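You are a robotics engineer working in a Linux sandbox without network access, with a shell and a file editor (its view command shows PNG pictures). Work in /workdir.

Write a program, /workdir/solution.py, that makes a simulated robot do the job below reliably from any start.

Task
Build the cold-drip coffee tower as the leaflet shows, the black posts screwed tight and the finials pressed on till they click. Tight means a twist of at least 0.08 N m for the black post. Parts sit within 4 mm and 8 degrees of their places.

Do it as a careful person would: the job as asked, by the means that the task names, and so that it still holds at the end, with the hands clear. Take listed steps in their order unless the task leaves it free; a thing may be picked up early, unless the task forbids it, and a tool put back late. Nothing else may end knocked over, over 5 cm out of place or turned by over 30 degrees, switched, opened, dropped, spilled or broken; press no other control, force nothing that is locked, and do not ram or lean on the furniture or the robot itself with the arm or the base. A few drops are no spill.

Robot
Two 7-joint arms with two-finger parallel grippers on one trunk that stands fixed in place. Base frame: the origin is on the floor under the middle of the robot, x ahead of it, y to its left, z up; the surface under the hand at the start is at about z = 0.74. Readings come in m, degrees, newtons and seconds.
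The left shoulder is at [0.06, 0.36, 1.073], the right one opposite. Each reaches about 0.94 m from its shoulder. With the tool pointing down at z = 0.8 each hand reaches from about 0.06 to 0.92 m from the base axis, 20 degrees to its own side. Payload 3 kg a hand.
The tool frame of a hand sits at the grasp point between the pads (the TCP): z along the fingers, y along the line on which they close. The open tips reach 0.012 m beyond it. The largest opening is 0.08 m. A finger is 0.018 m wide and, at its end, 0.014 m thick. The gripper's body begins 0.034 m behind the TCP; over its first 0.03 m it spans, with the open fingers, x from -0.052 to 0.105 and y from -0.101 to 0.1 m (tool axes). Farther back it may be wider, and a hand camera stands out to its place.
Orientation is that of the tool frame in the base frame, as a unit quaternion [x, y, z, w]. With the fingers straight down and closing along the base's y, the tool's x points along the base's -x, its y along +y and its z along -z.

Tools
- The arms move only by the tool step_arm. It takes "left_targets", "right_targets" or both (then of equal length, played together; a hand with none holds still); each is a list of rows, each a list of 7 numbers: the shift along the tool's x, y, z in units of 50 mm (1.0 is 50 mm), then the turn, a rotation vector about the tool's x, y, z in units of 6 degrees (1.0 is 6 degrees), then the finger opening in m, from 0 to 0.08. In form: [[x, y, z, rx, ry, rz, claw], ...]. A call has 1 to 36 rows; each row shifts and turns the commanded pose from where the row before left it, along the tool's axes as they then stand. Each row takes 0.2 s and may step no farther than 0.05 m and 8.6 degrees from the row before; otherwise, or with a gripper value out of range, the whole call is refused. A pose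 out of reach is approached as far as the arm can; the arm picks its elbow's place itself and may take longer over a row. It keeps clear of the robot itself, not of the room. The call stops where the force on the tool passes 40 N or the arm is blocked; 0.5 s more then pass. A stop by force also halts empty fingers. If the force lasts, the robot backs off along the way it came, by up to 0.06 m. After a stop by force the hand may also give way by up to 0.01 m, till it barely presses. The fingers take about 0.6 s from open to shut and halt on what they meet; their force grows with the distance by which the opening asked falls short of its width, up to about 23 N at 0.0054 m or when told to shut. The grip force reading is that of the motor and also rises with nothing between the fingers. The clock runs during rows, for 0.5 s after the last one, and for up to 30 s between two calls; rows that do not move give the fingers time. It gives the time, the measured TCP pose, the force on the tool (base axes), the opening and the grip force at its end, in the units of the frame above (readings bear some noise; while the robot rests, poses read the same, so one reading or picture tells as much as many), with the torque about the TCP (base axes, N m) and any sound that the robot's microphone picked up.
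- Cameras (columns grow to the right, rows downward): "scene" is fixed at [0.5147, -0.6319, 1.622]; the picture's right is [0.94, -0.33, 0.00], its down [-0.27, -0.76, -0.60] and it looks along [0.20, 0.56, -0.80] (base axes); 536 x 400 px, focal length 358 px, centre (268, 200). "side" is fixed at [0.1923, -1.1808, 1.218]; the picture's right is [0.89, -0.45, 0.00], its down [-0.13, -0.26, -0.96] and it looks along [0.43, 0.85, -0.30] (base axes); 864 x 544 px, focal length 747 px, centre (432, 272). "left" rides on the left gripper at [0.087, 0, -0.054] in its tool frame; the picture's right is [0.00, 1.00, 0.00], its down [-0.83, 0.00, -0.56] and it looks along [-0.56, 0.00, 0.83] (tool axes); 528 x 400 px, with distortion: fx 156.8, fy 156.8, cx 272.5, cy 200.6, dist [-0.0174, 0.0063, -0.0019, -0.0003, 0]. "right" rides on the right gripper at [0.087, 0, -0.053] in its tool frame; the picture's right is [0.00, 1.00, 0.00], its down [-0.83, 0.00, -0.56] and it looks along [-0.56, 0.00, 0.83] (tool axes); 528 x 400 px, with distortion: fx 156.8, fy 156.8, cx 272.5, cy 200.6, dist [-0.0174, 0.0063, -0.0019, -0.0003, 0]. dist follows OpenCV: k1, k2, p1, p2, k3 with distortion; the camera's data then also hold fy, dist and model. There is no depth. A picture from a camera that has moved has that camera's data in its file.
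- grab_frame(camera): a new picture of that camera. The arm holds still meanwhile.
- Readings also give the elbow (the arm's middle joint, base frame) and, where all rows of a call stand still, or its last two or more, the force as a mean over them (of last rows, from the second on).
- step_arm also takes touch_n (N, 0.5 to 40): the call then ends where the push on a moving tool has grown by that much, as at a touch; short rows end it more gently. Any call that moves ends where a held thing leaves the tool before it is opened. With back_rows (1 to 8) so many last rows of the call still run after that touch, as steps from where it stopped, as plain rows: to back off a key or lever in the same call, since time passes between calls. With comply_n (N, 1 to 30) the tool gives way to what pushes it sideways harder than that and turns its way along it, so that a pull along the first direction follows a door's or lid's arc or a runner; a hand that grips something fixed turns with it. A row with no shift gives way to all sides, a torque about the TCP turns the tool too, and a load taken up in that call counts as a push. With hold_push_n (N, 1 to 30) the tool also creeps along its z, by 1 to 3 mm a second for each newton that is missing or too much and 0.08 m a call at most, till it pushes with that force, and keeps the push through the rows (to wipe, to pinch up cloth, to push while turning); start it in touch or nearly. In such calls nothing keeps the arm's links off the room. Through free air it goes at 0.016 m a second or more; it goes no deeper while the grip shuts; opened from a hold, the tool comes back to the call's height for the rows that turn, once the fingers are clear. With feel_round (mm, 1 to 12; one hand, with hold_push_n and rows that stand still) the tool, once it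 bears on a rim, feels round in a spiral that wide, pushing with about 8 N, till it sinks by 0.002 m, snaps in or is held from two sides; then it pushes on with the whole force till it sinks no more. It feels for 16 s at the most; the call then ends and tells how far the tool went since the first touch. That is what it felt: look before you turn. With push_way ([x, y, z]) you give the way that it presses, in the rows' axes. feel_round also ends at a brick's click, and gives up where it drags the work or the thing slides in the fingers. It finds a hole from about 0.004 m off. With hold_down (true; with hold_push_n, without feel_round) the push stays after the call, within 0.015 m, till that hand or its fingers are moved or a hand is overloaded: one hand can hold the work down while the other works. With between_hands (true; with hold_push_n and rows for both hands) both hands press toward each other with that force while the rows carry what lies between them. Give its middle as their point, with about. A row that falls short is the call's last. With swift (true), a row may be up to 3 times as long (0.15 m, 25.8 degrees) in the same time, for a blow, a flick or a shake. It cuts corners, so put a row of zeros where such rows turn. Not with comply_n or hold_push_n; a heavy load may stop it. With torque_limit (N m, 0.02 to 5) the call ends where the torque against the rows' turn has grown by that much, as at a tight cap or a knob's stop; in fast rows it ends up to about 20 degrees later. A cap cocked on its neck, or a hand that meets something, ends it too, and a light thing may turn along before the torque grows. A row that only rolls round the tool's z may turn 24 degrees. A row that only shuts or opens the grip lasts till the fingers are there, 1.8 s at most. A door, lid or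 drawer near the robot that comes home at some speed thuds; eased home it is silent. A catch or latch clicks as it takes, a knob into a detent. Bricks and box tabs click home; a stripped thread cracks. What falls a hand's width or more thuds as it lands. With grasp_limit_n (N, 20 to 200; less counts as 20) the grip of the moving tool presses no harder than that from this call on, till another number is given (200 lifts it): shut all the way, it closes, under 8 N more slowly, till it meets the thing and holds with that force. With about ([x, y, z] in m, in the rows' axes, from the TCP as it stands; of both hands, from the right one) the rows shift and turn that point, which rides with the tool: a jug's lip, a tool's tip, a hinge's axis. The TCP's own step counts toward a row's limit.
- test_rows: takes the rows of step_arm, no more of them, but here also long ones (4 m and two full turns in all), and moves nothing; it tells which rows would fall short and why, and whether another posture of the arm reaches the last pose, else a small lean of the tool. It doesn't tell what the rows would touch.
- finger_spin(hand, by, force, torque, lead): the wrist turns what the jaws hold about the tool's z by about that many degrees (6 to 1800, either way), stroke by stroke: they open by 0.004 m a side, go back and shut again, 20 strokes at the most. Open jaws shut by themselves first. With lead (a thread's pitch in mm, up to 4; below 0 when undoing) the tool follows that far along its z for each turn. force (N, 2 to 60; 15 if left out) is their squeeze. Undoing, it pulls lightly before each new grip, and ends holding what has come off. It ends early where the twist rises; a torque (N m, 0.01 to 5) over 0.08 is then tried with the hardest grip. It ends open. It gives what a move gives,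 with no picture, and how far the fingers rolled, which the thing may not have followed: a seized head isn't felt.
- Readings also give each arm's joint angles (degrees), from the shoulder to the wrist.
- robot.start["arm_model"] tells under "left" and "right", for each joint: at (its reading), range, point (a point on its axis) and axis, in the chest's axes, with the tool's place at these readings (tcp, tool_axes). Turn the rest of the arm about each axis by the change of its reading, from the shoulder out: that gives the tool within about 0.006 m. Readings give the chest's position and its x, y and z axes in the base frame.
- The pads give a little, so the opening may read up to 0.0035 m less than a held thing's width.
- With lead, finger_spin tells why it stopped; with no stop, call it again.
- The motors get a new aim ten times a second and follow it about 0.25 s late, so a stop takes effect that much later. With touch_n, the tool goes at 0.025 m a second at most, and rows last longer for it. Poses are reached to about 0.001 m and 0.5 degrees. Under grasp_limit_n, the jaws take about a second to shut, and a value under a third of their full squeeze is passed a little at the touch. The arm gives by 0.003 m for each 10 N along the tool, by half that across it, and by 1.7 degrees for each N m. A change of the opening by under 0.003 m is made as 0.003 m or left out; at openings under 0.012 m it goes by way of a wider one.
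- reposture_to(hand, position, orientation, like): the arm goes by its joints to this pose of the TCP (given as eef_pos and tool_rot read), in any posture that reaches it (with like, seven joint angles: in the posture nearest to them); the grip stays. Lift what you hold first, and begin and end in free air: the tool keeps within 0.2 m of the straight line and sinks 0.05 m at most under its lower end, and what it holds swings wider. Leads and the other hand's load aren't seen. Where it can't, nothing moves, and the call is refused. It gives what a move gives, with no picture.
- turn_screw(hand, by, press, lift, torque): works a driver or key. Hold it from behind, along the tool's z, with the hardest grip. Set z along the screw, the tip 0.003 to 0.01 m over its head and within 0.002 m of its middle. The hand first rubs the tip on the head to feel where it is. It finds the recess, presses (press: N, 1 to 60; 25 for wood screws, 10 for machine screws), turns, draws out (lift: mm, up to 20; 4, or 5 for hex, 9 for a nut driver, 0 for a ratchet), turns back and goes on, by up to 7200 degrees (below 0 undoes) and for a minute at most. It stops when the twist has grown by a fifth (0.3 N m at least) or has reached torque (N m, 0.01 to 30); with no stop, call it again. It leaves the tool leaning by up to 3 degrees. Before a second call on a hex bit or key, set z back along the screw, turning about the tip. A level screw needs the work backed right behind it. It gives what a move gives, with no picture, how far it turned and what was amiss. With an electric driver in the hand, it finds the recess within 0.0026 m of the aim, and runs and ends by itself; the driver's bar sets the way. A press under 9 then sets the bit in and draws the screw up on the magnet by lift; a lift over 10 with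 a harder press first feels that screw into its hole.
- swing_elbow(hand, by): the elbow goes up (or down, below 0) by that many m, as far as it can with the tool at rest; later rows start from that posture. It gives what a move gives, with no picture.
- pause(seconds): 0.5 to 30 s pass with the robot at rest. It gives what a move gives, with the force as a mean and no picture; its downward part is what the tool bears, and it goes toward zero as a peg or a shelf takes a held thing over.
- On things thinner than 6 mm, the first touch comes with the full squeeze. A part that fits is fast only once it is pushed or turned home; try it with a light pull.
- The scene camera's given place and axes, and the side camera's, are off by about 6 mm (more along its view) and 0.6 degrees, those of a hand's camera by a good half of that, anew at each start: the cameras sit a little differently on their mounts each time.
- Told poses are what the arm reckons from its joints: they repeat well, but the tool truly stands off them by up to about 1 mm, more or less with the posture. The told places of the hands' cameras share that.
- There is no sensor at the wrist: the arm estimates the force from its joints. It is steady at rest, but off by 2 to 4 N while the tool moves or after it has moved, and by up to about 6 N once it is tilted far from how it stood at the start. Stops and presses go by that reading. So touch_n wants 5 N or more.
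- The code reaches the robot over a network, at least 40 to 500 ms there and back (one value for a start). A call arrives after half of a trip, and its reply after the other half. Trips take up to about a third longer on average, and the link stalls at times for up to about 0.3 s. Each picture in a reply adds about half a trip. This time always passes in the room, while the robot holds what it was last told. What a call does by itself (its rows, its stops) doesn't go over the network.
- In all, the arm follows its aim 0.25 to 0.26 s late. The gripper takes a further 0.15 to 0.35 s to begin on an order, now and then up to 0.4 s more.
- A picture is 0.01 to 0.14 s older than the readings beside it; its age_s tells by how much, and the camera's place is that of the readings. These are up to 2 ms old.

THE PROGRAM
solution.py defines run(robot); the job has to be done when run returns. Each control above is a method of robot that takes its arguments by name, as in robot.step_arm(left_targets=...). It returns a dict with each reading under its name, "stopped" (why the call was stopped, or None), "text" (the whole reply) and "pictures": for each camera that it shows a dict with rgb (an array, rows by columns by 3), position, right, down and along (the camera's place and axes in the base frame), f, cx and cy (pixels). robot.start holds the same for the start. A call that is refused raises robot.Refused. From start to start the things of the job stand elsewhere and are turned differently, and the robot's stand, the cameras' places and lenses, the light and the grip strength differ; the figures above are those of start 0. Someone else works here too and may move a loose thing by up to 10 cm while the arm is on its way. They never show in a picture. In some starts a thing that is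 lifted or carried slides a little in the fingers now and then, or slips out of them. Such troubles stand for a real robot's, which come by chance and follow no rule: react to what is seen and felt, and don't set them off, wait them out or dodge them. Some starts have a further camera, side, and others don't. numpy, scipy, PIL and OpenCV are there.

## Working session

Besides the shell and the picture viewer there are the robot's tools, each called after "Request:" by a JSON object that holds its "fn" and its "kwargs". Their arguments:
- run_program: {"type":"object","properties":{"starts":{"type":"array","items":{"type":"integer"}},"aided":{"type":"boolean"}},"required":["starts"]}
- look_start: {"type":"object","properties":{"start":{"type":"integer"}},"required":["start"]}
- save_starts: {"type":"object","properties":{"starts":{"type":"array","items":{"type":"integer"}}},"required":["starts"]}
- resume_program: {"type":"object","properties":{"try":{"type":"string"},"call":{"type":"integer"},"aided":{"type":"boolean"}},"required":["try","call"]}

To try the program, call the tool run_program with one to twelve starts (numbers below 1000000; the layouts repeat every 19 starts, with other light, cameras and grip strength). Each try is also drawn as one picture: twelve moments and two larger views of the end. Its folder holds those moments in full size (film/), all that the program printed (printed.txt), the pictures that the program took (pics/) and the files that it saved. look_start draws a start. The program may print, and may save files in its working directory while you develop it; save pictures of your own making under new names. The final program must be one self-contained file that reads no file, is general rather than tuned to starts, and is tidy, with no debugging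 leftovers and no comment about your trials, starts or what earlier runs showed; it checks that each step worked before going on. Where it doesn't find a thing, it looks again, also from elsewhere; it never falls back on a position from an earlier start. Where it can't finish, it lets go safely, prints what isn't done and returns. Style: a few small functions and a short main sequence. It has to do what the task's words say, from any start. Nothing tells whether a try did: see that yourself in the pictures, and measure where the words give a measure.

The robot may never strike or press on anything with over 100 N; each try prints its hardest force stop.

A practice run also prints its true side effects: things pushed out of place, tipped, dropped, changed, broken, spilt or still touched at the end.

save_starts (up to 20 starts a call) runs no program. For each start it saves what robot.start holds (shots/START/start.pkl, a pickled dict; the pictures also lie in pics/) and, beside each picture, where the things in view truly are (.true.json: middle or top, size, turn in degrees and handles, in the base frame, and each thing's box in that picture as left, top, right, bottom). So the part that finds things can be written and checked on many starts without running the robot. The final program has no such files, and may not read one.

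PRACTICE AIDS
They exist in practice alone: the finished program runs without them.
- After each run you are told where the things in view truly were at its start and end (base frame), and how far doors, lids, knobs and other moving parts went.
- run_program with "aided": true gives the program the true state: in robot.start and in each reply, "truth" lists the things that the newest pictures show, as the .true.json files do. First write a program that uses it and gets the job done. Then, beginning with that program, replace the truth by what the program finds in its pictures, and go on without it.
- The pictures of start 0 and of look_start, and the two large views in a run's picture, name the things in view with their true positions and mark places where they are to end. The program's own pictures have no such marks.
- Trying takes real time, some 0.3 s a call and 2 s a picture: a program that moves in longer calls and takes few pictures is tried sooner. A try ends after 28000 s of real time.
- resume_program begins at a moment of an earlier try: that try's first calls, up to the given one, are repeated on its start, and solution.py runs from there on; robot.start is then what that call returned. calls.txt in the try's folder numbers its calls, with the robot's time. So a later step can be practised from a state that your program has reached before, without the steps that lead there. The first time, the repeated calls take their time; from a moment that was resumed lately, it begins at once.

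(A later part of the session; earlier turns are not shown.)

```bash
cd /workdir && cat src/a_head.py src/b_shapes.py src/c_vision.py
```

```text
"""Builds the cold-drip coffee tower with two arms and their hand cameras.

Parts are found by their outlines and colours, and measured by fitting their known shapes to the
edges in close pictures. Each part is looked at before it is gripped, in the hand, and in its place.
Lengths are in metres and angles in degrees, except for the shapes, which are drawn in millimetres.
"""
import contextlib
import copy
import itertools
import math
from collections import namedtuple
from dataclasses import dataclass
from functools import cached_property, reduce

import cv2
import numpy as np
from scipy import ndimage, signal
from scipy.spatial.transform import Rotation

MM = 0.001
UP = np.array([0.0, 0.0, 1.0])
TABLE = 0.74


# ---------------------------------------------------------------- geometry

def turn(vector):
    """The rotation matrix of a rotation vector given in degrees."""
    return Rotation.from_rotvec(np.radians(vector)).as_matrix()


def turn_of(matrix):
    return np.degrees(Rotation.from_matrix(matrix).as_rotvec())


def unit(vector):
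    return vector / np.linalg.norm(vector)


def heading(angle):
    return np.array([math.cos(math.radians(angle)), math.sin(math.radians(angle)), 0.0])


def bearing(vector):
    return math.degrees(math.atan2(vector[1], vector[0]))


def wrap(angle, period=360.0):
    return (angle + period / 2) % period - period / 2


def gap(a, b):
    """The horizontal distance of two points."""
    return math.hypot(a[0] - b[0], a[1] - b[1])


def at_height(point, z):
    return np.array([point[0], point[1], z])


class Pose:
    """A place p and a rotation R; a @ b is b, given in a's axes, as seen from outside."""

    def __init__(self, p, R=None):
        self.p = np.array(p, float)
        self.R = np.eye(3) if R is None else np.array(R, float)

    def __matmul__(self, other):
        return Pose(self.p + self.R @ other.p, self.R @ other.R)

    def inverse(self):
        return Pose(-self.R.T @ self.p, self.R.T)

    def apply(self, points):
        return np.asarray(points) @ self.R.T + self.p

    def shifted(self, by):
        return Pose(self.p + by, self.R)

    def nudged(self, change):
        """Shifted by change[:3] and turned by change[3:], both in its own axes."""
        return self @ Pose(change[:3], turn(change[3:]))

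    @property
    def yaw(self):
        return wrap(bearing(self.R[:, 1]) - 90)

    @property
    def lean(self):
        return math.degrees(math.acos(np.clip(self.R[2, 2], -1, 1)))


def upright(p, yaw=0.0):
    return Pose(p, turn(UP * yaw))


def leaning(p, yaw, lean):
    """A pose whose z axis leans along yaw."""
    return Pose(p, turn(UP * yaw) @ turn([0, lean, 0]))


def grid(reach, step):
    """Level shifts within a square, the shortest first."""
    span = np.arange(-round(reach / step), round(reach / step) + 1) * step
    shifts = np.array([(x, y, 0.0) for x in span for y in span])
    return shifts[np.argsort(np.linalg.norm(shifts, axis=1), kind='stable')]


# ---------------------------------------------------------------- shapes
# A shape yields the points of its outline and their tangents as seen from an eye, in its own axes:
# the origin is in the middle of its underside, and z points up.

POST_CIRCLE = 0.064
CORNERS = (0, 120, 240)
Outline = namedtuple('Outline', 'points tangents dark_line')


def joined(outlines):
    return Outline(*(np.concatenate(column) for column in zip(*outlines)))


def circle(radius, z, dark_line=False):
    angle = np.linspace(0, 2 * np.pi, int(np.clip(radius * 2600, 20, 120)), endpoint=False)
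    c, s = np.cos(angle), np.sin(angle)
    return Outline(np.c_[radius * c, radius * s, 0 * c + z], np.c_[-s, c, 0 * c],
                   np.full(len(c), dark_line))


def line(start, end, dark_line):
    points = np.linspace(start, end, round(math.dist(start, end) / 12)) * MM
    return Outline(points, np.gradient(points, axis=0) / (12 * MM), np.full(len(points), dark_line))


def chosen(outline, keep):
    return Outline(*(column[keep] for column in outline))


class Turned:
    """A solid of revolution: its profile (radius, height) from the bottom up, and its visible rings."""

    def __init__(self, profile, rings=(), glass=False):
        self.profile = np.array(profile, float) * MM
        self.rings = np.array(rings, float).reshape(-1, 2) * MM
        self.glass = glass
        self.radius, self.height = self.profile.max(0)

    def outline(self, eye):
        rings = [circle(r, z, self.glass) for r, z in self.rings]
        if self.glass:
            return joined(rings)
        whole = joined(rings + self.silhouette(eye))
        return chosen(whole, ~self.hides(whole.points, eye))

    def silhouette(self, eye):
        corners = np.vstack([[0, self.profile[0, 1]], self.profile, [0, self.height]])
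        sides = np.diff(corners, axis=0)
        normals = sides[:, ::-1] * [1, -1] / np.linalg.norm(sides, axis=1, keepdims=True)
        pieces = []
        for (r, z), below, above in zip(self.profile, normals, normals[1:]):
            if below[0] * above[1] > below[1] * above[0]:
                rim = circle(r, z)
                sight = np.c_[rim.points[:, :2] @ eye[:2] / r - r, eye[2] - rim.points[:, 2]]
                pieces.append(chosen(rim, (sight @ below) * (sight @ above) < 0))
        for start, side, (out, up) in zip(corners, sides, normals):
            count = int(np.linalg.norm(side) / 0.002)
            cosine = (start[0] - up * (eye[2] - start[1]) / out) / math.hypot(*eye[:2]) if out > 0.1 else 9
            if count and abs(cosine) < 1:
                run = start + np.outer((np.arange(count) + 0.5) / count, side)
                for sign in (-1, 1):
                    way = heading(bearing(eye) + sign * math.degrees(math.acos(cosine)))
                    pieces.append(Outline(np.outer(run[:, 0], way) + np.outer(run[:, 1], UP),
                                          np.tile(side[0] * way + side[1] * UP, (count, 1)),
                                          np.zeros(count, bool)))
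        return pieces

    def hides(self, points, eye):
        """Which of the points the solid covers."""
        hidden = np.zeros(len(points), bool)
        ray = eye - points
        nearest = -np.sum(points[:, :2] * ray[:, :2], 1) / (np.sum(ray[:, :2] ** 2, 1) + 1e-12)
        rise = np.where(np.abs(ray[:, 2]) < 1e-9, 1e-9, ray[:, 2])
        for (r0, z0), (r1, z1) in zip(self.profile, self.profile[1:]):
            if z1 - z0 > MM:
                ends = (np.array([[z0 + 0.0003], [z1 - 0.0003]]) - points[:, 2]) / rise
                first, last = np.maximum(ends.min(0), 0), np.minimum(ends.max(0), 1)
                spot = points + np.clip(nearest, first, last)[:, None] * ray
                hidden |= (first < last) & (np.hypot(spot[:, 0], spot[:, 1]) < min(r0, r1) - 0.0003)
        return hidden

    def hulls(self):
        """Point sets whose convex hulls cover the solid."""
        rims = [circle(r, z).points for r, z in self.profile]
        return [np.vstack(pair) for pair in zip(rims, rims[1:])]


class Shelf:
    """A ring with three arms, each with a hole at its end."""
    glass = False
    radius, height, hub, bore, arm, eyelet = 0.0768, 0.010, 0.040, 0.0248, 0.0126, 0.005

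    def __init__(self):
        ring = circle(self.hub, 0)
        angles = np.degrees(np.arctan2(ring.points[:, 1], ring.points[:, 0]))
        edges = [chosen(ring, np.abs(wrap(angles, 120)) > 33)]
        end = circle(self.arm, 0)
        arm = [chosen(end, end.points[:, 0] > 0)]
        for sign in (-1, 1):
            run = np.arange(-0.016, 0, 0.002)
            arm.append(Outline(np.c_[run, 0 * run + sign * self.arm, 0 * run],
                               np.tile([-sign, 0.0, 0.0], (len(run), 1)), np.zeros(len(run), bool)))
        holes = [circle(self.bore, self.height)]
        for corner in CORNERS:
            place = upright(POST_CIRCLE * heading(corner), corner)
            edges.append(moved(joined(arm), place))
            holes.append(moved(circle(self.eyelet, self.height), place))
        self.edge, self.holes = joined(edges), joined(holes)

    def outline(self, eye):
        outward = np.cross(self.edge.tangents, UP)
        far = np.sum(outward * (eye - self.edge.points), 1) < 0
        points = self.edge.points + np.outer(far, UP) * self.height
        return joined([self.edge._replace(points=points), self.holes])

    def hides(self, points, eye):
        share = (self.height / 2 - points[:, 2]) / (eye[2] - points[:, 2])
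        spot = points + share[:, None] * (eye - points)
        radius = np.hypot(spot[:, 0], spot[:, 1])
        aside = radius * np.abs(np.sin(np.radians(wrap(np.degrees(np.arctan2(spot[:, 1], spot[:, 0])), 120))))
        solid = (radius < self.hub + 0.004) | (aside < self.arm + 0.003) & (radius < self.radius + 0.003)
        return (share > 0) & solid

    def hulls(self):
        feet = [circle(self.hub, 0).points]
        for corner in CORNERS:
            end = circle(self.arm, 0).points
            feet.append(np.vstack([end, end + POST_CIRCLE * heading(corner)]))
        return [np.vstack([foot, foot + UP * self.height]) for foot in feet]


class Leaflet:
    """The edges, ruled lines and round picture of the sheet that leans back behind the parts."""
    height, depth, width = 0.257, 0.148, 0.42

    def outline(self, _):
        rules = [line((5, y, 0), (187, y, 0), False) for y in (-210, 210)]
        rules += [line((x, y, 0), (187, y, 0), True) for x, y in ((100, -120), (12, -39), (100, 41), (12, 121))]
        rules += [line((x, -200, 0), (x, 200, 0), x > 5) for x in (5, 100, 187)]
        return moved(joined(rules + [moved(circle(0.034, 0), Pose([0.05, -0.119, 0]))]), leaning([0, 0, 0], 0, -60))


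class Group:
    """Shapes at fixed poses to each other, and others that only cover them."""
    glass = False

    def __init__(self, members, covers=()):
        self.members, self.covers = members, list(covers)
        self.height = max(pose.p[2] + shape.height for shape, pose in members)

    def outline(self, eye):
        outlines = [moved(shape.outline(pose.inverse().apply(eye)), pose) for shape, pose in self.members]
        whole = joined(outlines)
        owner = np.repeat(np.arange(len(outlines)), [len(outline.points) for outline in outlines])
        seen = np.ones(len(owner), bool)
        for number, (shape, pose) in enumerate(self.members + self.covers):
            if not shape.glass:
                back = pose.inverse()
                seen &= (owner == number) | ~shape.hides(back.apply(whole.points), back.apply(eye))
        return chosen(whole, seen)


def moved(outline, pose):
    return Outline(pose.apply(outline.points), outline.tangents @ pose.R.T, outline.dark_line)


def on_corners(shape, z):
    return [(shape, Pose(POST_CIRCLE * heading(corner) + UP * z)) for corner in CORNERS]


DISC = Turned([(83.7, 0), (83.7, 17), (80.7, 20)])
STUD = Turned([(2.7, 0), (2.7, 11), (1.8, 12)])
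STUDS = Group(on_corners(STUD, DISC.height))
SHAPES = {
    'base': Group([(DISC, Pose([0, 0, 0]))] + STUDS.members),
    'shelf': Shelf(),
    'black post': Turned([(7.9, 0), (7.9, 104), (4.1, 104), (4.1, 126.7), (2.8, 128)]),
    'brass post': Turned([(7.9, 0), (7.9, 86), (4, 86), (4, 104.8), (2.8, 106)]),
    'finial': Turned([(9.7, 0), (9.7, 15.3), (4.6, 20.5)], rings=[(4.9, 0)]),
    'filter': Turned([(20, 0), (20, 6), (2.4, 6), (2.4, 37.5), (6, 37.5), (6, 47.5), (4.5, 49)]),
    'sprinkler': Turned([(24, 0), (24, 5), (28.6, 5), (28.6, 15)], rings=[(23.8, 15)]),
    'lid': Turned([(21, 0), (21, 5), (28, 5), (28, 15), (27, 16)], rings=[(4.5, 15)]),
    'needle': Turned([(1, 0), (3.8, 12), (3.8, 107), (9, 107), (9, 121), (7, 123)]),
    'carafe': Turned([(38, 0), (38, 54), (24, 70), (24, 88)], rings=[(22.8, 88.7), (37.2, 53.7)], glass=True),
    'cup': Turned([(24.2, 0), (24.2, 14), (29, 14), (29, 60)], rings=[(27.8, 60.6)], glass=True),
    'flask': Turned([(24.2, 0), (24.2, 14), (36, 14), (36, 71), (26, 80), (26, 96)],
                    rings=[(24.8, 96.7), (35, 71.2)], glass=True),
}
FALLEN = dict(SHAPES, **{kind: Turned(shape.profile / MM, shape.profile[[0, -1]] / MM)
                         for kind, shape in SHAPES.items() if shape.glass})
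LYING = {'black post': 90, 'brass post': 90, 'finial': 90, 'carafe': 90, 'cup': 90, 'flask': 90,
         'sprinkler': 90, 'lid': 90, 'filter': 108, 'needle': 86}
# What can stand upside down, and from what lean it goes on onto its side or its foot.
UPENDED = {'cup': 115, 'finial': 110, 'sprinkler': 97, 'lid': 97}
THREEFOLD = ('base', 'shelf')


def standing(pose):
    return pose.lean < 35


def upended(pose):
    return pose.lean > 150


def shape_of(kind, pose):
    """Standing glass shows by its rims, and fallen glass by its walls."""
    return (SHAPES if standing(pose) else FALLEN)[kind]


def middle(kind, pose):
    return pose.apply(UP * SHAPES[kind].height / 2)


def top_end(kind, pose):
    return pose.apply(UP * SHAPES[kind].height)


def hulls_of(kind, pose):
    return [pose.apply(hull) for hull in (DISC if kind == 'base' else SHAPES[kind]).hulls()]


def underside(kind, pose):
    return np.vstack(hulls_of(kind, pose))[:, 2].min()


def resting(kind, place, yaw, lean):
    """The pose in which a part touches the level of this place, with its middle over it."""
    pose = leaning([0, 0, 0], yaw, lean)
    return pose.shifted(place - at_height(middle(kind, pose), underside(kind, pose)))


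# ---------------------------------------------------------------- pictures and fitting

Fit = namedtuple('Fit', 'pose support camera')
FAINTLY, CLEARLY = 0.35, 0.42


def sample(image, uv):
    flat = uv.reshape(-1, uv.shape[-2], 2).astype(np.float32)
    values = cv2.remap(image, flat, None, cv2.INTER_LINEAR, borderMode=cv2.BORDER_REPLICATE)
    return values.reshape(uv.shape[:-1] + image.shape[2:])


def told_camera(picture):
    return Pose(picture['position'], np.array([picture['right'], picture['down'], picture['along']]).T)


def finger_hulls(opening):
    """Point sets, in the tool's axes, that enclose the fingers."""
    hulls = []
    for side in (-1, 1):
        for levels in (((0.0125, 0.0095, 0, 0.014), (-0.010, 0.0100, 0, 0.016)),
                       ((-0.010, 0.0100, 0, 0.016), (-0.045, 0.0125, 0, 0.028))):
            hulls.append(np.array([(x, side * (opening / 2 + y), z) for z, half, *span in levels
                                   for x in (-half, half) for y in span]))
    return hulls


class View:
    """A hand camera's picture, balanced so that the table is grey, with the gripper masked out."""

    def __init__(self, picture, camera, tool, opening):
        self.picture, self.camera, self.tool = picture, camera, tool
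        rgb = picture['rgb'].astype(np.float32)
        self.free = np.zeros(rgb.shape[:2], np.uint8)
        self.free[2:int(0.8 * len(rgb)), 2:-2] = 1
        self.cover([tool.apply(hull) for hull in finger_hulls(opening)])
        pixels = rgb[::3, ::3][self.free[::3, ::3] > 0]
        light = pixels.mean(1)
        plain = pixels[(light > np.percentile(light, 50)) & (np.ptp(pixels, axis=1) < 0.25 * light)]
        self.white = np.median(plain if len(plain) > 200 else pixels, 0).clip(20)

    @property
    def rgb(self):
        return self.picture['rgb'].astype(np.float32) / self.white

    @cached_property
    def tones(self):
        """Brightness and two colour differences, in proportion to the light."""
        red, green, blue = cv2.split(self.rgb ** 2)
        return cv2.merge([(red + green + blue) / 3, 1.3 * (red - blue), 1.3 * (green - blue)])

    @cached_property
    def grain(self):
        """The direction of the edges at each pixel, as a vector at twice the angle."""
        smooth = cv2.GaussianBlur(self.tones, (0, 0), 0.7)
        slope = cv2.Sobel(smooth, -1, 1, 0, scale=1 / 8) + 1j * cv2.Sobel(smooth, -1, 0, 1, scale=1 / 8)
        level = np.sqrt(cv2.GaussianBlur(self.tones[..., 0], (0, 0), 2.5) + 0.003)
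        doubled = np.sum(slope ** 2, 2) / (np.sum(np.abs(slope) ** 2, 2) + (0.05 * level * (level + 0.12)) ** 2)
        return cv2.GaussianBlur(cv2.merge([doubled.real, doubled.imag]), (0, 0), 0.6) * self.free[..., None]

    def cover(self, hulls):
        """Masks what lies behind the convex hulls of these point sets."""
        for hull in hulls:
            corners = cv2.convexHull(np.round(self.project(hull).clip(-5000, 5000)).astype(np.int32))
            cv2.fillConvexPoly(self.free, corners, 0)
            cv2.polylines(self.free, [corners], True, 0, 3)

    def project(self, points, camera=None):
        camera, lens = camera or self.camera, self.picture
        local = (points - camera.p) @ camera.R
        depth = np.maximum(local[..., 2], 1e-3)
        x, y = (local[..., 0] / depth).clip(-4, 4), (local[..., 1] / depth).clip(-4, 4)
        k1, k2, p1, p2, k3 = lens.get('dist', np.zeros(5))
        r = np.minimum(x * x + y * y, 5)
        gain = 1 + r * (k1 + r * (k2 + r * k3))
        u = x * gain + 2 * p1 * x * y + p2 * (r + 2 * x * x)
        v = y * gain + 2 * p2 * x * y + p1 * (r + 2 * y * y)
        return np.stack([u * lens['f'] + lens['cx'], v * lens.get('fy', lens['f']) + lens['cy']], -1)

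    def sees(self, uv):
        u = np.clip(uv[..., 0] + 0.5, 0, self.free.shape[1] - 1).astype(int)
        v = np.clip(uv[..., 1] + 0.5, 0, self.free.shape[0] - 1).astype(int)
        return self.free[v, u] > 0

    def edges(self, uv, normals, dark_line, reach):
        """For each point, the offset along its normal of the best edge within reach, and its strength."""
        steps = np.arange(-reach - 2.5, reach + 2.6, 0.5)
        across = uv[:, None] + steps[:, None] * normals[:, None]
        along = (normals[:, ::-1] * [1, -1])[:, None]
        tones = sum(sample(self.tones, across + shift * along) for shift in (-1, 0, 1)) / 3
        slope = np.linalg.norm(ndimage.gaussian_filter1d(tones, 1.4, axis=1, order=1), axis=2) * 2
        trough = ndimage.gaussian_filter1d(tones[..., 0], 2.2, axis=1, order=2) * 8
        level = np.sqrt(ndimage.gaussian_filter1d(tones[..., 0], 5, axis=1) + 0.003)
        level *= 2 * (level + 0.12)
        strength = np.where(dark_line[:, None], trough, slope)
        left, middle, right = strength[:, :-2], strength[:, 1:-1], strength[:, 2:]
        peaks = (middle >= left) & (middle > right) & (np.abs(steps[1:-1]) <= reach)
        contrast = np.where(peaks & self.sees(across[:, 1:-1]), middle / level[:, 1:-1], 0).clip(0)
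        best = np.argmax(np.sqrt(contrast) * np.exp(-0.7 * (steps[1:-1] / reach) ** 2), 1)
        pick = np.arange(len(uv)), best
        bend = np.minimum(left[pick] - 2 * middle[pick] + right[pick], -1e-9)
        return steps[1:-1][best] + np.clip(0.25 * (left[pick] - right[pick]) / bend, -0.5, 0.5), contrast[pick]


Trace = namedtuple('Trace', 'points uv normals dark_line say')


def trace(shape, pose, view, camera):
    """The outline's points that the camera sees. say weighs them so that all directions count alike."""
    outline = shape.outline(pose.inverse().apply(camera.p))
    uv = view.project(pose.apply(outline.points), camera)
    seen = view.sees(uv)
    outline, uv = chosen(outline, seen), uv[seen]
    normals = (view.project(pose.apply(outline.points + 1e-4 * outline.tangents), camera) - uv)[:, ::-1] * [1, -1]
    normals /= np.linalg.norm(normals, axis=1, keepdims=True) + 1e-12
    say = np.sum(normals @ np.linalg.inv(normals.T @ normals + np.eye(2)) * normals, 1)
    return Trace(outline.points, uv, normals, outline.dark_line, say * len(uv) / (say.sum() + 1e-9))


def fit(shape, pose, views, play, reaches=(3, 2, 2), pivot=None, camera_play=np.zeros(6)):
    """Moves a shape onto its edges in the views.

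    play tells how far the pose may be off, along and about the level axes of a pivot (0 locks an axis),
    and camera_play the same for the camera's mount. support is the share of the outline that was found.
    """
    pivot = pivot or upright(pose.apply(UP * shape.height / 2), pose.yaw)
    on_pivot, scale = pivot.inverse() @ pose, np.r_[play, camera_play]
    loose = np.flatnonzero(scale)
    state, support = np.zeros(len(loose)), 0.0

    def placed(values):
        change = np.zeros(12)
        change[loose] = values * scale[loose]
        return pivot.nudged(change[:6]) @ on_pivot, Pose([0, 0, 0]).nudged(change[6:])

    def misses(values, traces):
        now, mount = placed(values)
        return np.concatenate([np.sum((view.project(now.apply(t.points), view.camera @ mount) - t.uv) * t.normals, 1)
                               for view, t in traces])

    for reach in reaches:
        now, mount = placed(state)
        traces = [(view, t) for view in views if len((t := trace(shape, now, view, view.camera @ mount)).uv) > 9]
        if not traces:
            return Fit(now, 0.0, mount)
        offset, contrast = np.hstack([view.edges(t.uv, t.normals, t.dark_line, reach) for view, t in traces])
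        weight = np.clip((contrast - 0.02) / 0.06, 0, 1)
        slope = np.array([misses(state + 1e-3 * axis, traces) / 1e-3 for axis in np.eye(len(loose))])
        slope, step = slope.reshape(len(loose), len(offset)).T, np.zeros(len(loose))
        for tolerance in np.geomspace(reach, 0.2 * reach, 6):
            trust = weight / (1 + ((slope @ step - offset) / tolerance) ** 2) ** 2
            step = np.linalg.solve(slope.T * trust @ slope + np.eye(len(loose)), slope.T * trust @ offset - state)
        state = state + step
        support = np.average(weight * np.exp(-0.5 * ((slope @ step - offset) / 0.7) ** 2),
                             weights=np.concatenate([t.say for _, t in traces]))
    now, mount = placed(state)
    return Fit(now, float(support), mount)


def scan(shape, pose, views, shifts):
    """For each shift of the pose, how well the outline runs along edges in the views."""
    total, count = np.zeros(len(shifts)), 1
    for view in views:
        whole = trace(shape, pose, view, view.camera)
        points, _, normals, _, say = (column[::1 + len(column) // 120] for column in whole)
        if len(points):
            grain = sample(view.grain, view.project(pose.apply(points) + shifts[:, None]))
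            doubled = say * (normals @ [1, 1j]) ** 2
            total += grain[..., 0] @ doubled.real + grain[..., 1] @ doubled.imag
            count += say.sum()
    return total / count


def best_fit(results):
    return max(results, key=lambda result: result.support)


def likelier(expected, other):
    """The fit at the expected place, unless the other one is clearly better."""
    return other if other.support > max(CLEARLY, expected.support + 0.15) else expected


def locate(shape, poses, shifts, views, play, pivot=None):
    """The best of a few fits that begin at the likeliest of these poses and shifts."""
    scores = np.array([scan(shape, pose, views, shifts) for pose in poses])
    results = []
    for _ in range(3):
        which, where = np.unravel_index(np.argmax(scores), scores.shape)
        results.append(fit(shape, poses[which].shifted(shifts[where]), views, play, pivot=pivot))
        scores[which, np.linalg.norm(shifts - shifts[where], axis=1) < 0.003] = -1
    return best_fit(results)
```

```bash
cd /workdir && cat src/d_search.py src/e_hand.py
```

```text
# ---------------------------------------------------------------- searching

CELL = 0.002
RACK = 0.012
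COUNTS = {'base': 1, 'shelf': 2, 'brass post': 3, 'black post': 3, 'needle': 1, 'lid': 1, 'finial': 3,
          'flask': 1, 'carafe': 1, 'cup': 1, 'sprinkler': 1, 'filter': 1}
CORES = {'base': 0.084, 'shelf': 0.04, 'black post': 0.012, 'brass post': 0.012, 'needle': 0.02, 'lid': 0.028,
         'finial': 0.01, 'flask': 0.034, 'carafe': 0.036, 'cup': 0.027, 'sprinkler': 0.027, 'filter': 0.019}
RACKED = ('black post', 'brass post', 'needle')

# What gives a part away: (feature, height over the table, inner radius, outer radius, weight).
SIGNS = {
    'base': [('wood', 16, 0, 78, 0.8), ('rim', 16, 81, 86, 0.4)],
    'shelf': [('wood', 10, 28, 37, 0.9), ('wood', 10, 0, 14, -0.8), ('rim', 10, 23, 27, 0.3)],
    'black post': [('black', z, 0, 4, 0.35) for z in (50, 88, 115)] + [('black', 88, 20, 24, -0.6)],
    'brass post': [('brass', z, 0, 4, 0.35) for z in (30, 60, 88)],
    'needle': [('brass', 127, 0, 6, 0.9), ('brass', 88, 0, 6, -0.3), ('wood', 10, 10, 16, 0.4)],
    'lid': [('wood', 16, 8, 24, 0.8), ('wood', 16, 38, 42, -1.0), ('rim', 16, 26, 30, 0.4)],
    'finial': [('brass', 10, 0, 6, 1.1), ('brass', 10, 20, 26, -1.0), ('wood', 10, 18, 26, -0.6)],
    'flask': [('rim', 97, 23, 27, 0.8), ('rim', 72, 33, 37, 0.6)],
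    'carafe': [('rim', 88, 21, 25, 0.8), ('rim', 54, 35, 39, 0.6)],
    'cup': [('rim', 60, 26, 30, 1.0), ('rim', 10, 20, 25, 0.4)],
    'sprinkler': [('rim', 16, 22, 30, 1.4), ('wood', 16, 0, 24, -1.0)],
    'filter': [('rim', 5, 18, 22, 0.9), ('rim', 46, 4, 8, 0.7), ('wood', 5, 0, 18, -1.0)],
}
FALLEN_SIGNS = {
    'black post': [('black', 10, 0, 5, 0.6), ('black', 10, 0, 50, 3.0)],
    'brass post': [('brass', 10, 0, 5, 0.6), ('brass', 10, 0, 40, 3.0)],
    'needle': [('brass', 9, 0, 6, 1.0)],
    'finial': [('brass', 10, 0, 6, 1.0)],
}


def ramp(value, low, high):
    return np.clip((value - low) / (high - low), 0, 1)


def likeness(rgb, feature):
    """How much the pixels look like wood, brass, black plastic, bare table or, with its direction, a rim."""
    red, green, blue = cv2.split(rgb)
    if feature == 'rim':
        light = np.log(cv2.GaussianBlur((red + green + blue) / 3, (0, 0), 0.7) + 0.1)
        slope = cv2.Sobel(light, -1, 0, 1, scale=1 / 8) + 1j * cv2.Sobel(light, -1, 1, 0, scale=1 / 8)
        return slope ** 2 / (np.abs(slope) ** 2 + 0.02 ** 2)
    if feature == 'black':
        return ramp(red, 0.3, 0.17)
    warmth, gold = (red - green) / (red + 0.05), (green - blue) / (red + 0.05)
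    if feature == 'table':
        return ramp(red, 0.5, 0.7) * ramp(np.abs(warmth), 0.12, 0.07)
    brass = ramp(gold, 0.2, 0.34) * ramp(warmth, -0.02, 0.04)
    return brass if feature == 'brass' else ramp(warmth, 0.07, 0.14) * (1 - brass)


class Map:
    """What the views show on level planes over a rectangle of the table."""

    def __init__(self, views, low, high):
        self.views, self.layers = views, {}
        self.grid = np.stack(np.meshgrid(np.arange(low[0], high[0], CELL), np.arange(low[1], high[1], CELL),
                                         [0.0], indexing='ij'), -1)[:, :, 0].astype(np.float32)

    def layer(self, feature, height):
        """The mean of a feature over the views, of which the nearest count most."""
        if (feature, height) not in self.layers:
            points, weights, total = self.grid[::4, ::4] + UP * (TABLE + height * MM), 1e-3, 0
            for view in self.views:
                nearness = (0.3 / np.linalg.norm(points - view.camera.p, axis=2)) ** 6
                fine = cv2.resize(np.dstack([view.project(points), nearness]).astype(np.float32), None, fx=4, fy=4)
                fine = np.roll(fine, (-1, -1), (0, 1))[:self.grid.shape[0], :self.grid.shape[1]]
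                weight = view.sees(fine[..., :2]) * fine[..., 2]
                weights, total = weights + weight, total + weight * likeness(sample(view.rgb, fine[..., :2]), feature)
            self.layers[feature, height] = total / weights
        return self.layers[feature, height]

    def score(self, signs):
        total = 0
        for feature, height, inner, outer, weight in signs:
            span = np.arange(-math.ceil(outer * MM / CELL), math.ceil(outer * MM / CELL) + 1) * CELL / MM
            offsets = span[:, None] + 1j * span
            ring = (np.abs(offsets) >= inner) & (np.abs(offsets) <= outer)
            kernel = ring * (np.exp(-2j * np.angle(offsets)) if feature == 'rim' else 1) / ring.sum()
            total = total + weight * signal.fftconvolve(self.layer(feature, height), kernel, 'same').real
        return total

    def lying_score(self, kind):
        """How well each place shows a lying part, by its colour or else by its outline."""
        if kind in FALLEN_SIGNS:
            return self.score(FALLEN_SIGNS[kind])
        spots, centre = self.grid[::2, ::2], self.grid.mean((0, 1))
        scores = [scan(FALLEN[kind], resting(kind, at_height(centre, TABLE), yaw, LYING[kind]), self.views,
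                       spots.reshape(-1, 3) - centre) for yaw in range(0, 360, 10)]
        return cv2.resize(np.max(scores, 0).reshape(spots.shape[:2]), self.grid.shape[1::-1])

    def peaks(self, score, allowed, count, apart=0.01):
        """The places with the best scores, and these scores."""
        score = np.where(allowed, score, 0)
        tops = np.argwhere((score == ndimage.maximum_filter(score, 2 * round(apart / CELL) + 1)) & (score > 0.15))
        tops = sorted(map(tuple, tops), key=lambda top: -score[top])[:count]
        return [(self.grid[top].astype(float), float(score[top])) for top in tops]

    def table_edges(self):
        """The table's front edge and its right and left ends."""
        labels, _ = ndimage.label(ndimage.binary_opening(self.layer('table', 0) > 0.4, iterations=4))
        top = labels == np.argmax(np.bincount(labels[labels > 0]))
        rows, columns = np.flatnonzero(top.sum(1) * CELL > 0.3), np.flatnonzero(top.sum(0) * CELL > 0.12)
        return self.grid[rows[0], 0, 0], self.grid[0, columns[0], 1], self.grid[0, columns[-1], 1]


def nearest_views(views, point, count):
    seeing = [view for view in views if view.sees(view.project(point))]
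    return sorted(seeing, key=lambda view: np.linalg.norm(view.camera.p - point))[:count]


def measure(kind, place, views, reach=0.006):
    """Fits a part that stands near this place."""
    views = nearest_views(views, place, 4)
    yaws = {'base': range(0, 120, 5), 'shelf': range(0, 120, 6)}.get(kind, [0])
    play = [0.003, 0.003, 0, 0, 0, 3 * (kind in THREEFOLD)]
    if kind == 'base':
        place, reach = locate(DISC, [Pose(place)], grid(0.012, 0.002), views, play[:5] + [0]).pose.p, 0
        yaws = [max(yaws, key=lambda yaw: fit(STUDS, upright(place, yaw), views, np.zeros(6), [2]).support)]
    return locate(SHAPES[kind], [upright(place, yaw) for yaw in yaws], grid(reach, 0.002), views, play)


def unclaimed(chart, kind, others, edges):
    """Where on the map a part could be, given the other parts (kind, pose) and the table's edges."""
    x, y = chart.grid[..., 0], chart.grid[..., 1]
    allowed = (x > edges[0] - 0.03) & (x < edges[0] + 0.52) & (y > edges[1])
    for other, pose in others:
        allowed &= np.hypot(x - pose.p[0], y - pose.p[1]) > CORES[other] + CORES[kind]
    return allowed


def search(chart, kind, count, others, edges):
    """The poses of up to count standing parts of a kind, the best first."""
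    found = []
    peaks = chart.peaks(chart.score(SIGNS[kind]), unclaimed(chart, kind, others, edges), count + 3)
    for place, score in peaks:
        if score > peaks[min(count, len(peaks)) - 1][1] - 0.3:
            result = measure(kind, at_height(place, TABLE + RACK * (kind in RACKED)), chart.views, 0.01)
            found.append((score + result.support, result.pose))
    found.sort(key=lambda entry: -entry[0])
    return [pose for merit, pose in found[:count] if merit > 0.9]


def search_leaflet(views, near):
    """The leaflet's pose, if it is to be seen."""
    result = locate(Leaflet(), [upright(near, yaw) for yaw in range(-18, 19, 3)], grid(0.2, 0.004),
                    nearest_views(views, near + UP * 0.05, 5), [0.003, 0.003, 0, 0, 0, 2])
    note('leaflet', '', result.support, result.pose.p * 1e3, result.pose.yaw)
    return result.pose if result.support > FAINTLY else None


def any_pose(kind, place, views, reach, guess=None):
    """The best fit of a part near this place: standing, lying, leaning or upside down, on the table or on
    something low. With a guess at its pose, the search is finer."""
    place, sway = at_height(place, TABLE), 0.5 if SHAPES[kind].height > 0.05 else 3
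    flat = grid(reach, max(0.0015, reach / 10))
    raised = np.vstack([flat + UP * z for z in (0, RACK, DISC.height)])

    def best(poses, shifts, tilts):
        return locate(shape_of(kind, poses[0]), poses, shifts, views, [0.002, 0.002, 0.002, *tilts, 3])
    results = [best([upright(place, yaw) for yaw in (range(0, 120, 6) if kind == 'shelf' else [0])], raised, (sway, sway))]
    if kind in LYING:
        slants = (-12, -6, 0, 6, 12) if guess and kind in RACKED else (0,)
        results.append(best([resting(kind, place, yaw, LYING[kind] + slant) for yaw in range(0, 360, 8)
                             for slant in slants], raised, (0, 4)))
    if kind in UPENDED:
        results.append(best([resting(kind, place, 0, 180)], raised, (sway, sway)))
    leaners = [best([guess], grid(0.003, 0.0015), (2, 2))] if guess else []
    if kind not in RACKED + THREEFOLD:
        leaners.append(best([resting(kind, place, yaw, lean) for yaw in range(0, 360, 20) for lean in (10, 18, 26)],
                            flat, (3, 3)))
    return reduce(likelier, leaners, best_fit(results))


def settled(kind, pose):
    """The pose, made to rest squarely on the table, a holder or the base where it nearly does."""
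    if pose.lean < 5:
        pose = upright(pose.p, pose.yaw)
    drop = min(TABLE + np.array([0, RACK, DISC.height]) - underside(kind, pose), key=abs)
    return pose.shifted(UP * drop * (abs(drop) < 0.003))


def search_fallen(chart, kind, others, edges, views):
    """Yields fits for a part that may have come to rest in any way, the best first."""
    allowed = unclaimed(chart, 'finial', [other for other in others if other[0] == kind != 'shelf'], edges)
    allowed &= np.abs(chart.grid[..., 0] - edges[0] - 0.24) < 0.23
    scores = [chart.score(SIGNS[kind])] + ([chart.lying_score(kind)] if kind in LYING else [])
    places = [place for score in scores for place, _ in chart.peaks(score, allowed, 6, 0.02)]
    reach = 0.06 if kind == 'needle' else 0.03 if kind in RACKED else 0.015
    results = [any_pose(kind, place, nearest_views(views, place, 3), reach) for place in places]
    claimed = [middle(*other) for other in others]
    for result in sorted(results, key=lambda result: -result.support):
        if result.support > FAINTLY and np.linalg.norm(claimed - middle(kind, result.pose), axis=1).min() > 0.014:
            claimed.append(middle(kind, result.pose))
            yield result


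# ---------------------------------------------------------------- the arms

OPEN = 0.08
FLANGE, WRIST_OFFSET, UPPER_ARM, FOREARM = 0.207, 0.088, 0.3266, 0.3928
REST_JOINTS = [0, 11, 0, 70, 0, 100, 0]


class Trouble(Exception):
    """A step went wrong and may be tried again."""


class Stuck(Exception):
    """The job cannot go on."""


@dataclass
class Load:
    """What a hand holds: its pose in the tool's axes, now and at first, where the tool took it, whether it
    stood there, and its width between the fingers."""
    kind: str
    pose: Pose
    gripped: Pose
    taken: Pose
    stood: bool
    width: float


def tool_pose(point, yaw, pitch=0.0):
    """Fingers down, the camera behind them as seen along yaw, and the tips pitched along yaw."""
    return Pose(point, turn(UP * yaw) @ turn([0, -pitch, 0]) @ np.diag([-1.0, 1.0, -1.0]))


def eased(length):
    """The shares of a move at the ends of its rows, for a length in full steps."""
    steps = np.ones(max(1, math.ceil(length)))
    if length > 1.5:
        steps = np.r_[0.5, steps[1:], 0.5]
    return np.cumsum(steps) / steps.sum()


class Hand:
    def __init__(self, robot, side):
        self.robot, self.side, self.sign = robot, side, 1 if side == 'left' else -1
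        self.shoulder = np.add(robot.start['chest position'], [0.06, 0.36 * self.sign, 0])
        self.rest = tool_pose([0.68, 0.36, 1.2] if side == 'left' else [0.68, -0.42, 1.2], 0)
        self.mount, self.offset = Pose([0, 0, 0]), np.zeros(3)
        self.claw = OPEN
        self.load = None
        self.heard = ''
        self.failed = []
        self.read(robot.start)

    def read(self, reply):
        self.reply = reply
        self.pose = Pose(reply[f'{self.side}_eef_pos'], Rotation.from_quat(reply[f'{self.side}_tool_rot']).as_matrix())
        self.opening = reply[f'{self.side}_opening']
        self.force = np.array(reply[f'{self.side}_force'])
        self.joints = reply[f'{self.side}_joint angles']
        self.heard += str(reply.get('heard', ''))
        return reply['stopped']

    def azimuth(self, point):
        return bearing(point - self.shoulder)

    def twist(self, pose):
        """The angle of the last joint, which ranges from -209 to 119."""
        return wrap((pose.yaw - self.azimuth(pose.p)) * self.sign + 45) - 45

    def facing(self, point, twist):
        """The pose, fingers down, with this twist of the last joint."""
        return tool_pose(point, self.azimuth(point) + twist * self.sign)

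    def wrist(self, pose):
        axis = pose.R[:, 2]
        flange = pose.p - FLANGE * axis
        return flange - WRIST_OFFSET * unit(flange - self.shoulder - (flange - self.shoulder) @ axis * axis)

    def spare_reach(self, pose):
        return UPPER_ARM + FOREARM - np.linalg.norm(self.wrist(pose) - self.shoulder)

    def bend(self, pose):
        """The angle between the forearm and the fingers."""
        line = self.wrist(pose) - self.shoulder
        span = np.linalg.norm(line)
        corner = math.acos(min(1, (FOREARM ** 2 + span ** 2 - UPPER_ARM ** 2) / (2 * FOREARM * span)))
        return math.degrees(math.acos(line @ pose.R[:, 2] / span) - corner) - 12

    def reaches(self, pose):
        return (self.spare_reach(pose) > 0.002 and -197 < self.twist(pose) < 107
                and self.bend(pose) > 0 and pose.lean > 127)

    def drawn_in(self, pose):
        """The pose, drawn toward the shoulder till it is within reach."""
        while self.spare_reach(pose) < 0.004:
            pose = pose.shifted(-0.003 * heading(self.azimuth(pose.p)))
        return pose

    def swing(self, start, end):
        """The spin about the vertical, the way that the wrist can go, and the tilt that lead from start to end."""
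        spin = (self.twist(end) - self.twist(start)) * self.sign + wrap(self.azimuth(end.p) - self.azimuth(start.p))
        return spin, turn_of(start.R.T @ turn(-UP * spin) @ end.R)

    def between(self, start, end, step):
        """The poses of the rows from start to end."""
        spin, tilt = self.swing(start, end)
        length = max(np.linalg.norm(end.p - start.p) / step, math.hypot(spin, np.linalg.norm(tilt)) / 7.8)
        return [Pose(start.p + share * (end.p - start.p), turn(UP * spin * share) @ start.R @ turn(tilt * share))
                for share in eased(length)]

    def move(self, *stations, step=0.045, **options):
        """Goes through the poses and tells why it was stopped, if it was."""
        path = [self.pose]
        for station in stations:
            path += self.between(path[-1], station, step)
        steps = [before.inverse() @ after for before, after in zip(path, path[1:])]
        steps = [s for s in steps[:-1] if np.linalg.norm(s.p) + np.linalg.norm(turn_of(s.R)) > 1e-6] + steps[-1:]
        rows = [[*map(float, s.p / 0.05), *map(float, turn_of(s.R) / 6), float(self.claw)] for s in steps]
        for first in range(0, len(rows), 36):
            if self.read(self.robot.step_arm(**{f'{self.side}_targets': rows[first:first + 36]}, **options)):
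                break
        return self.reply['stopped']

    def go(self, *stations, step=0.045):
        """Moves through free air and makes sure of arriving."""
        for _ in range(3):
            if self.move(*stations, step=step):
                break
            miss = self.pose.inverse() @ stations[-1]
            if np.linalg.norm(miss.p) < 0.002 and miss.lean < 1 and abs(miss.yaw) < 1:
                return
            stations = stations[-1:]
        self.check_load()
        self.failed.append(stations[-1])
        raise Trouble(f'the {self.side} arm does not get to {stations[-1].p.round(3)}')

    def check_load(self):
        if self.load and self.opening < self.load.width - 0.003:
            raise Trouble(f'the {self.load.kind} has slipped in the fingers')

    def straighten(self):
        """Brings the elbow back up, in the rest pose."""
        orientation = Rotation.from_matrix(self.rest.R).as_quat()
        self.read(self.robot.reposture_to(hand=self.side, position=self.rest.p.tolist(),
                                          orientation=orientation.tolist(), like=REST_JOINTS))

    def rise(self, by):
        self.move(self.drawn_in(self.pose.shifted(UP * by)))

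    def grip(self, opening):
        self.claw = float(np.clip(opening, 0, OPEN))
        self.read(self.robot.step_arm(**{f'{self.side}_targets': [[0.0] * 6 + [self.claw]]}))

    def camera(self, picture):
        return told_camera(picture).shifted(-self.offset) @ self.mount

    def look(self):
        picture = self.robot.grab_frame(camera=self.side)['pictures'][self.side]
        return View(picture, self.camera(picture), self.pose, self.opening)
```

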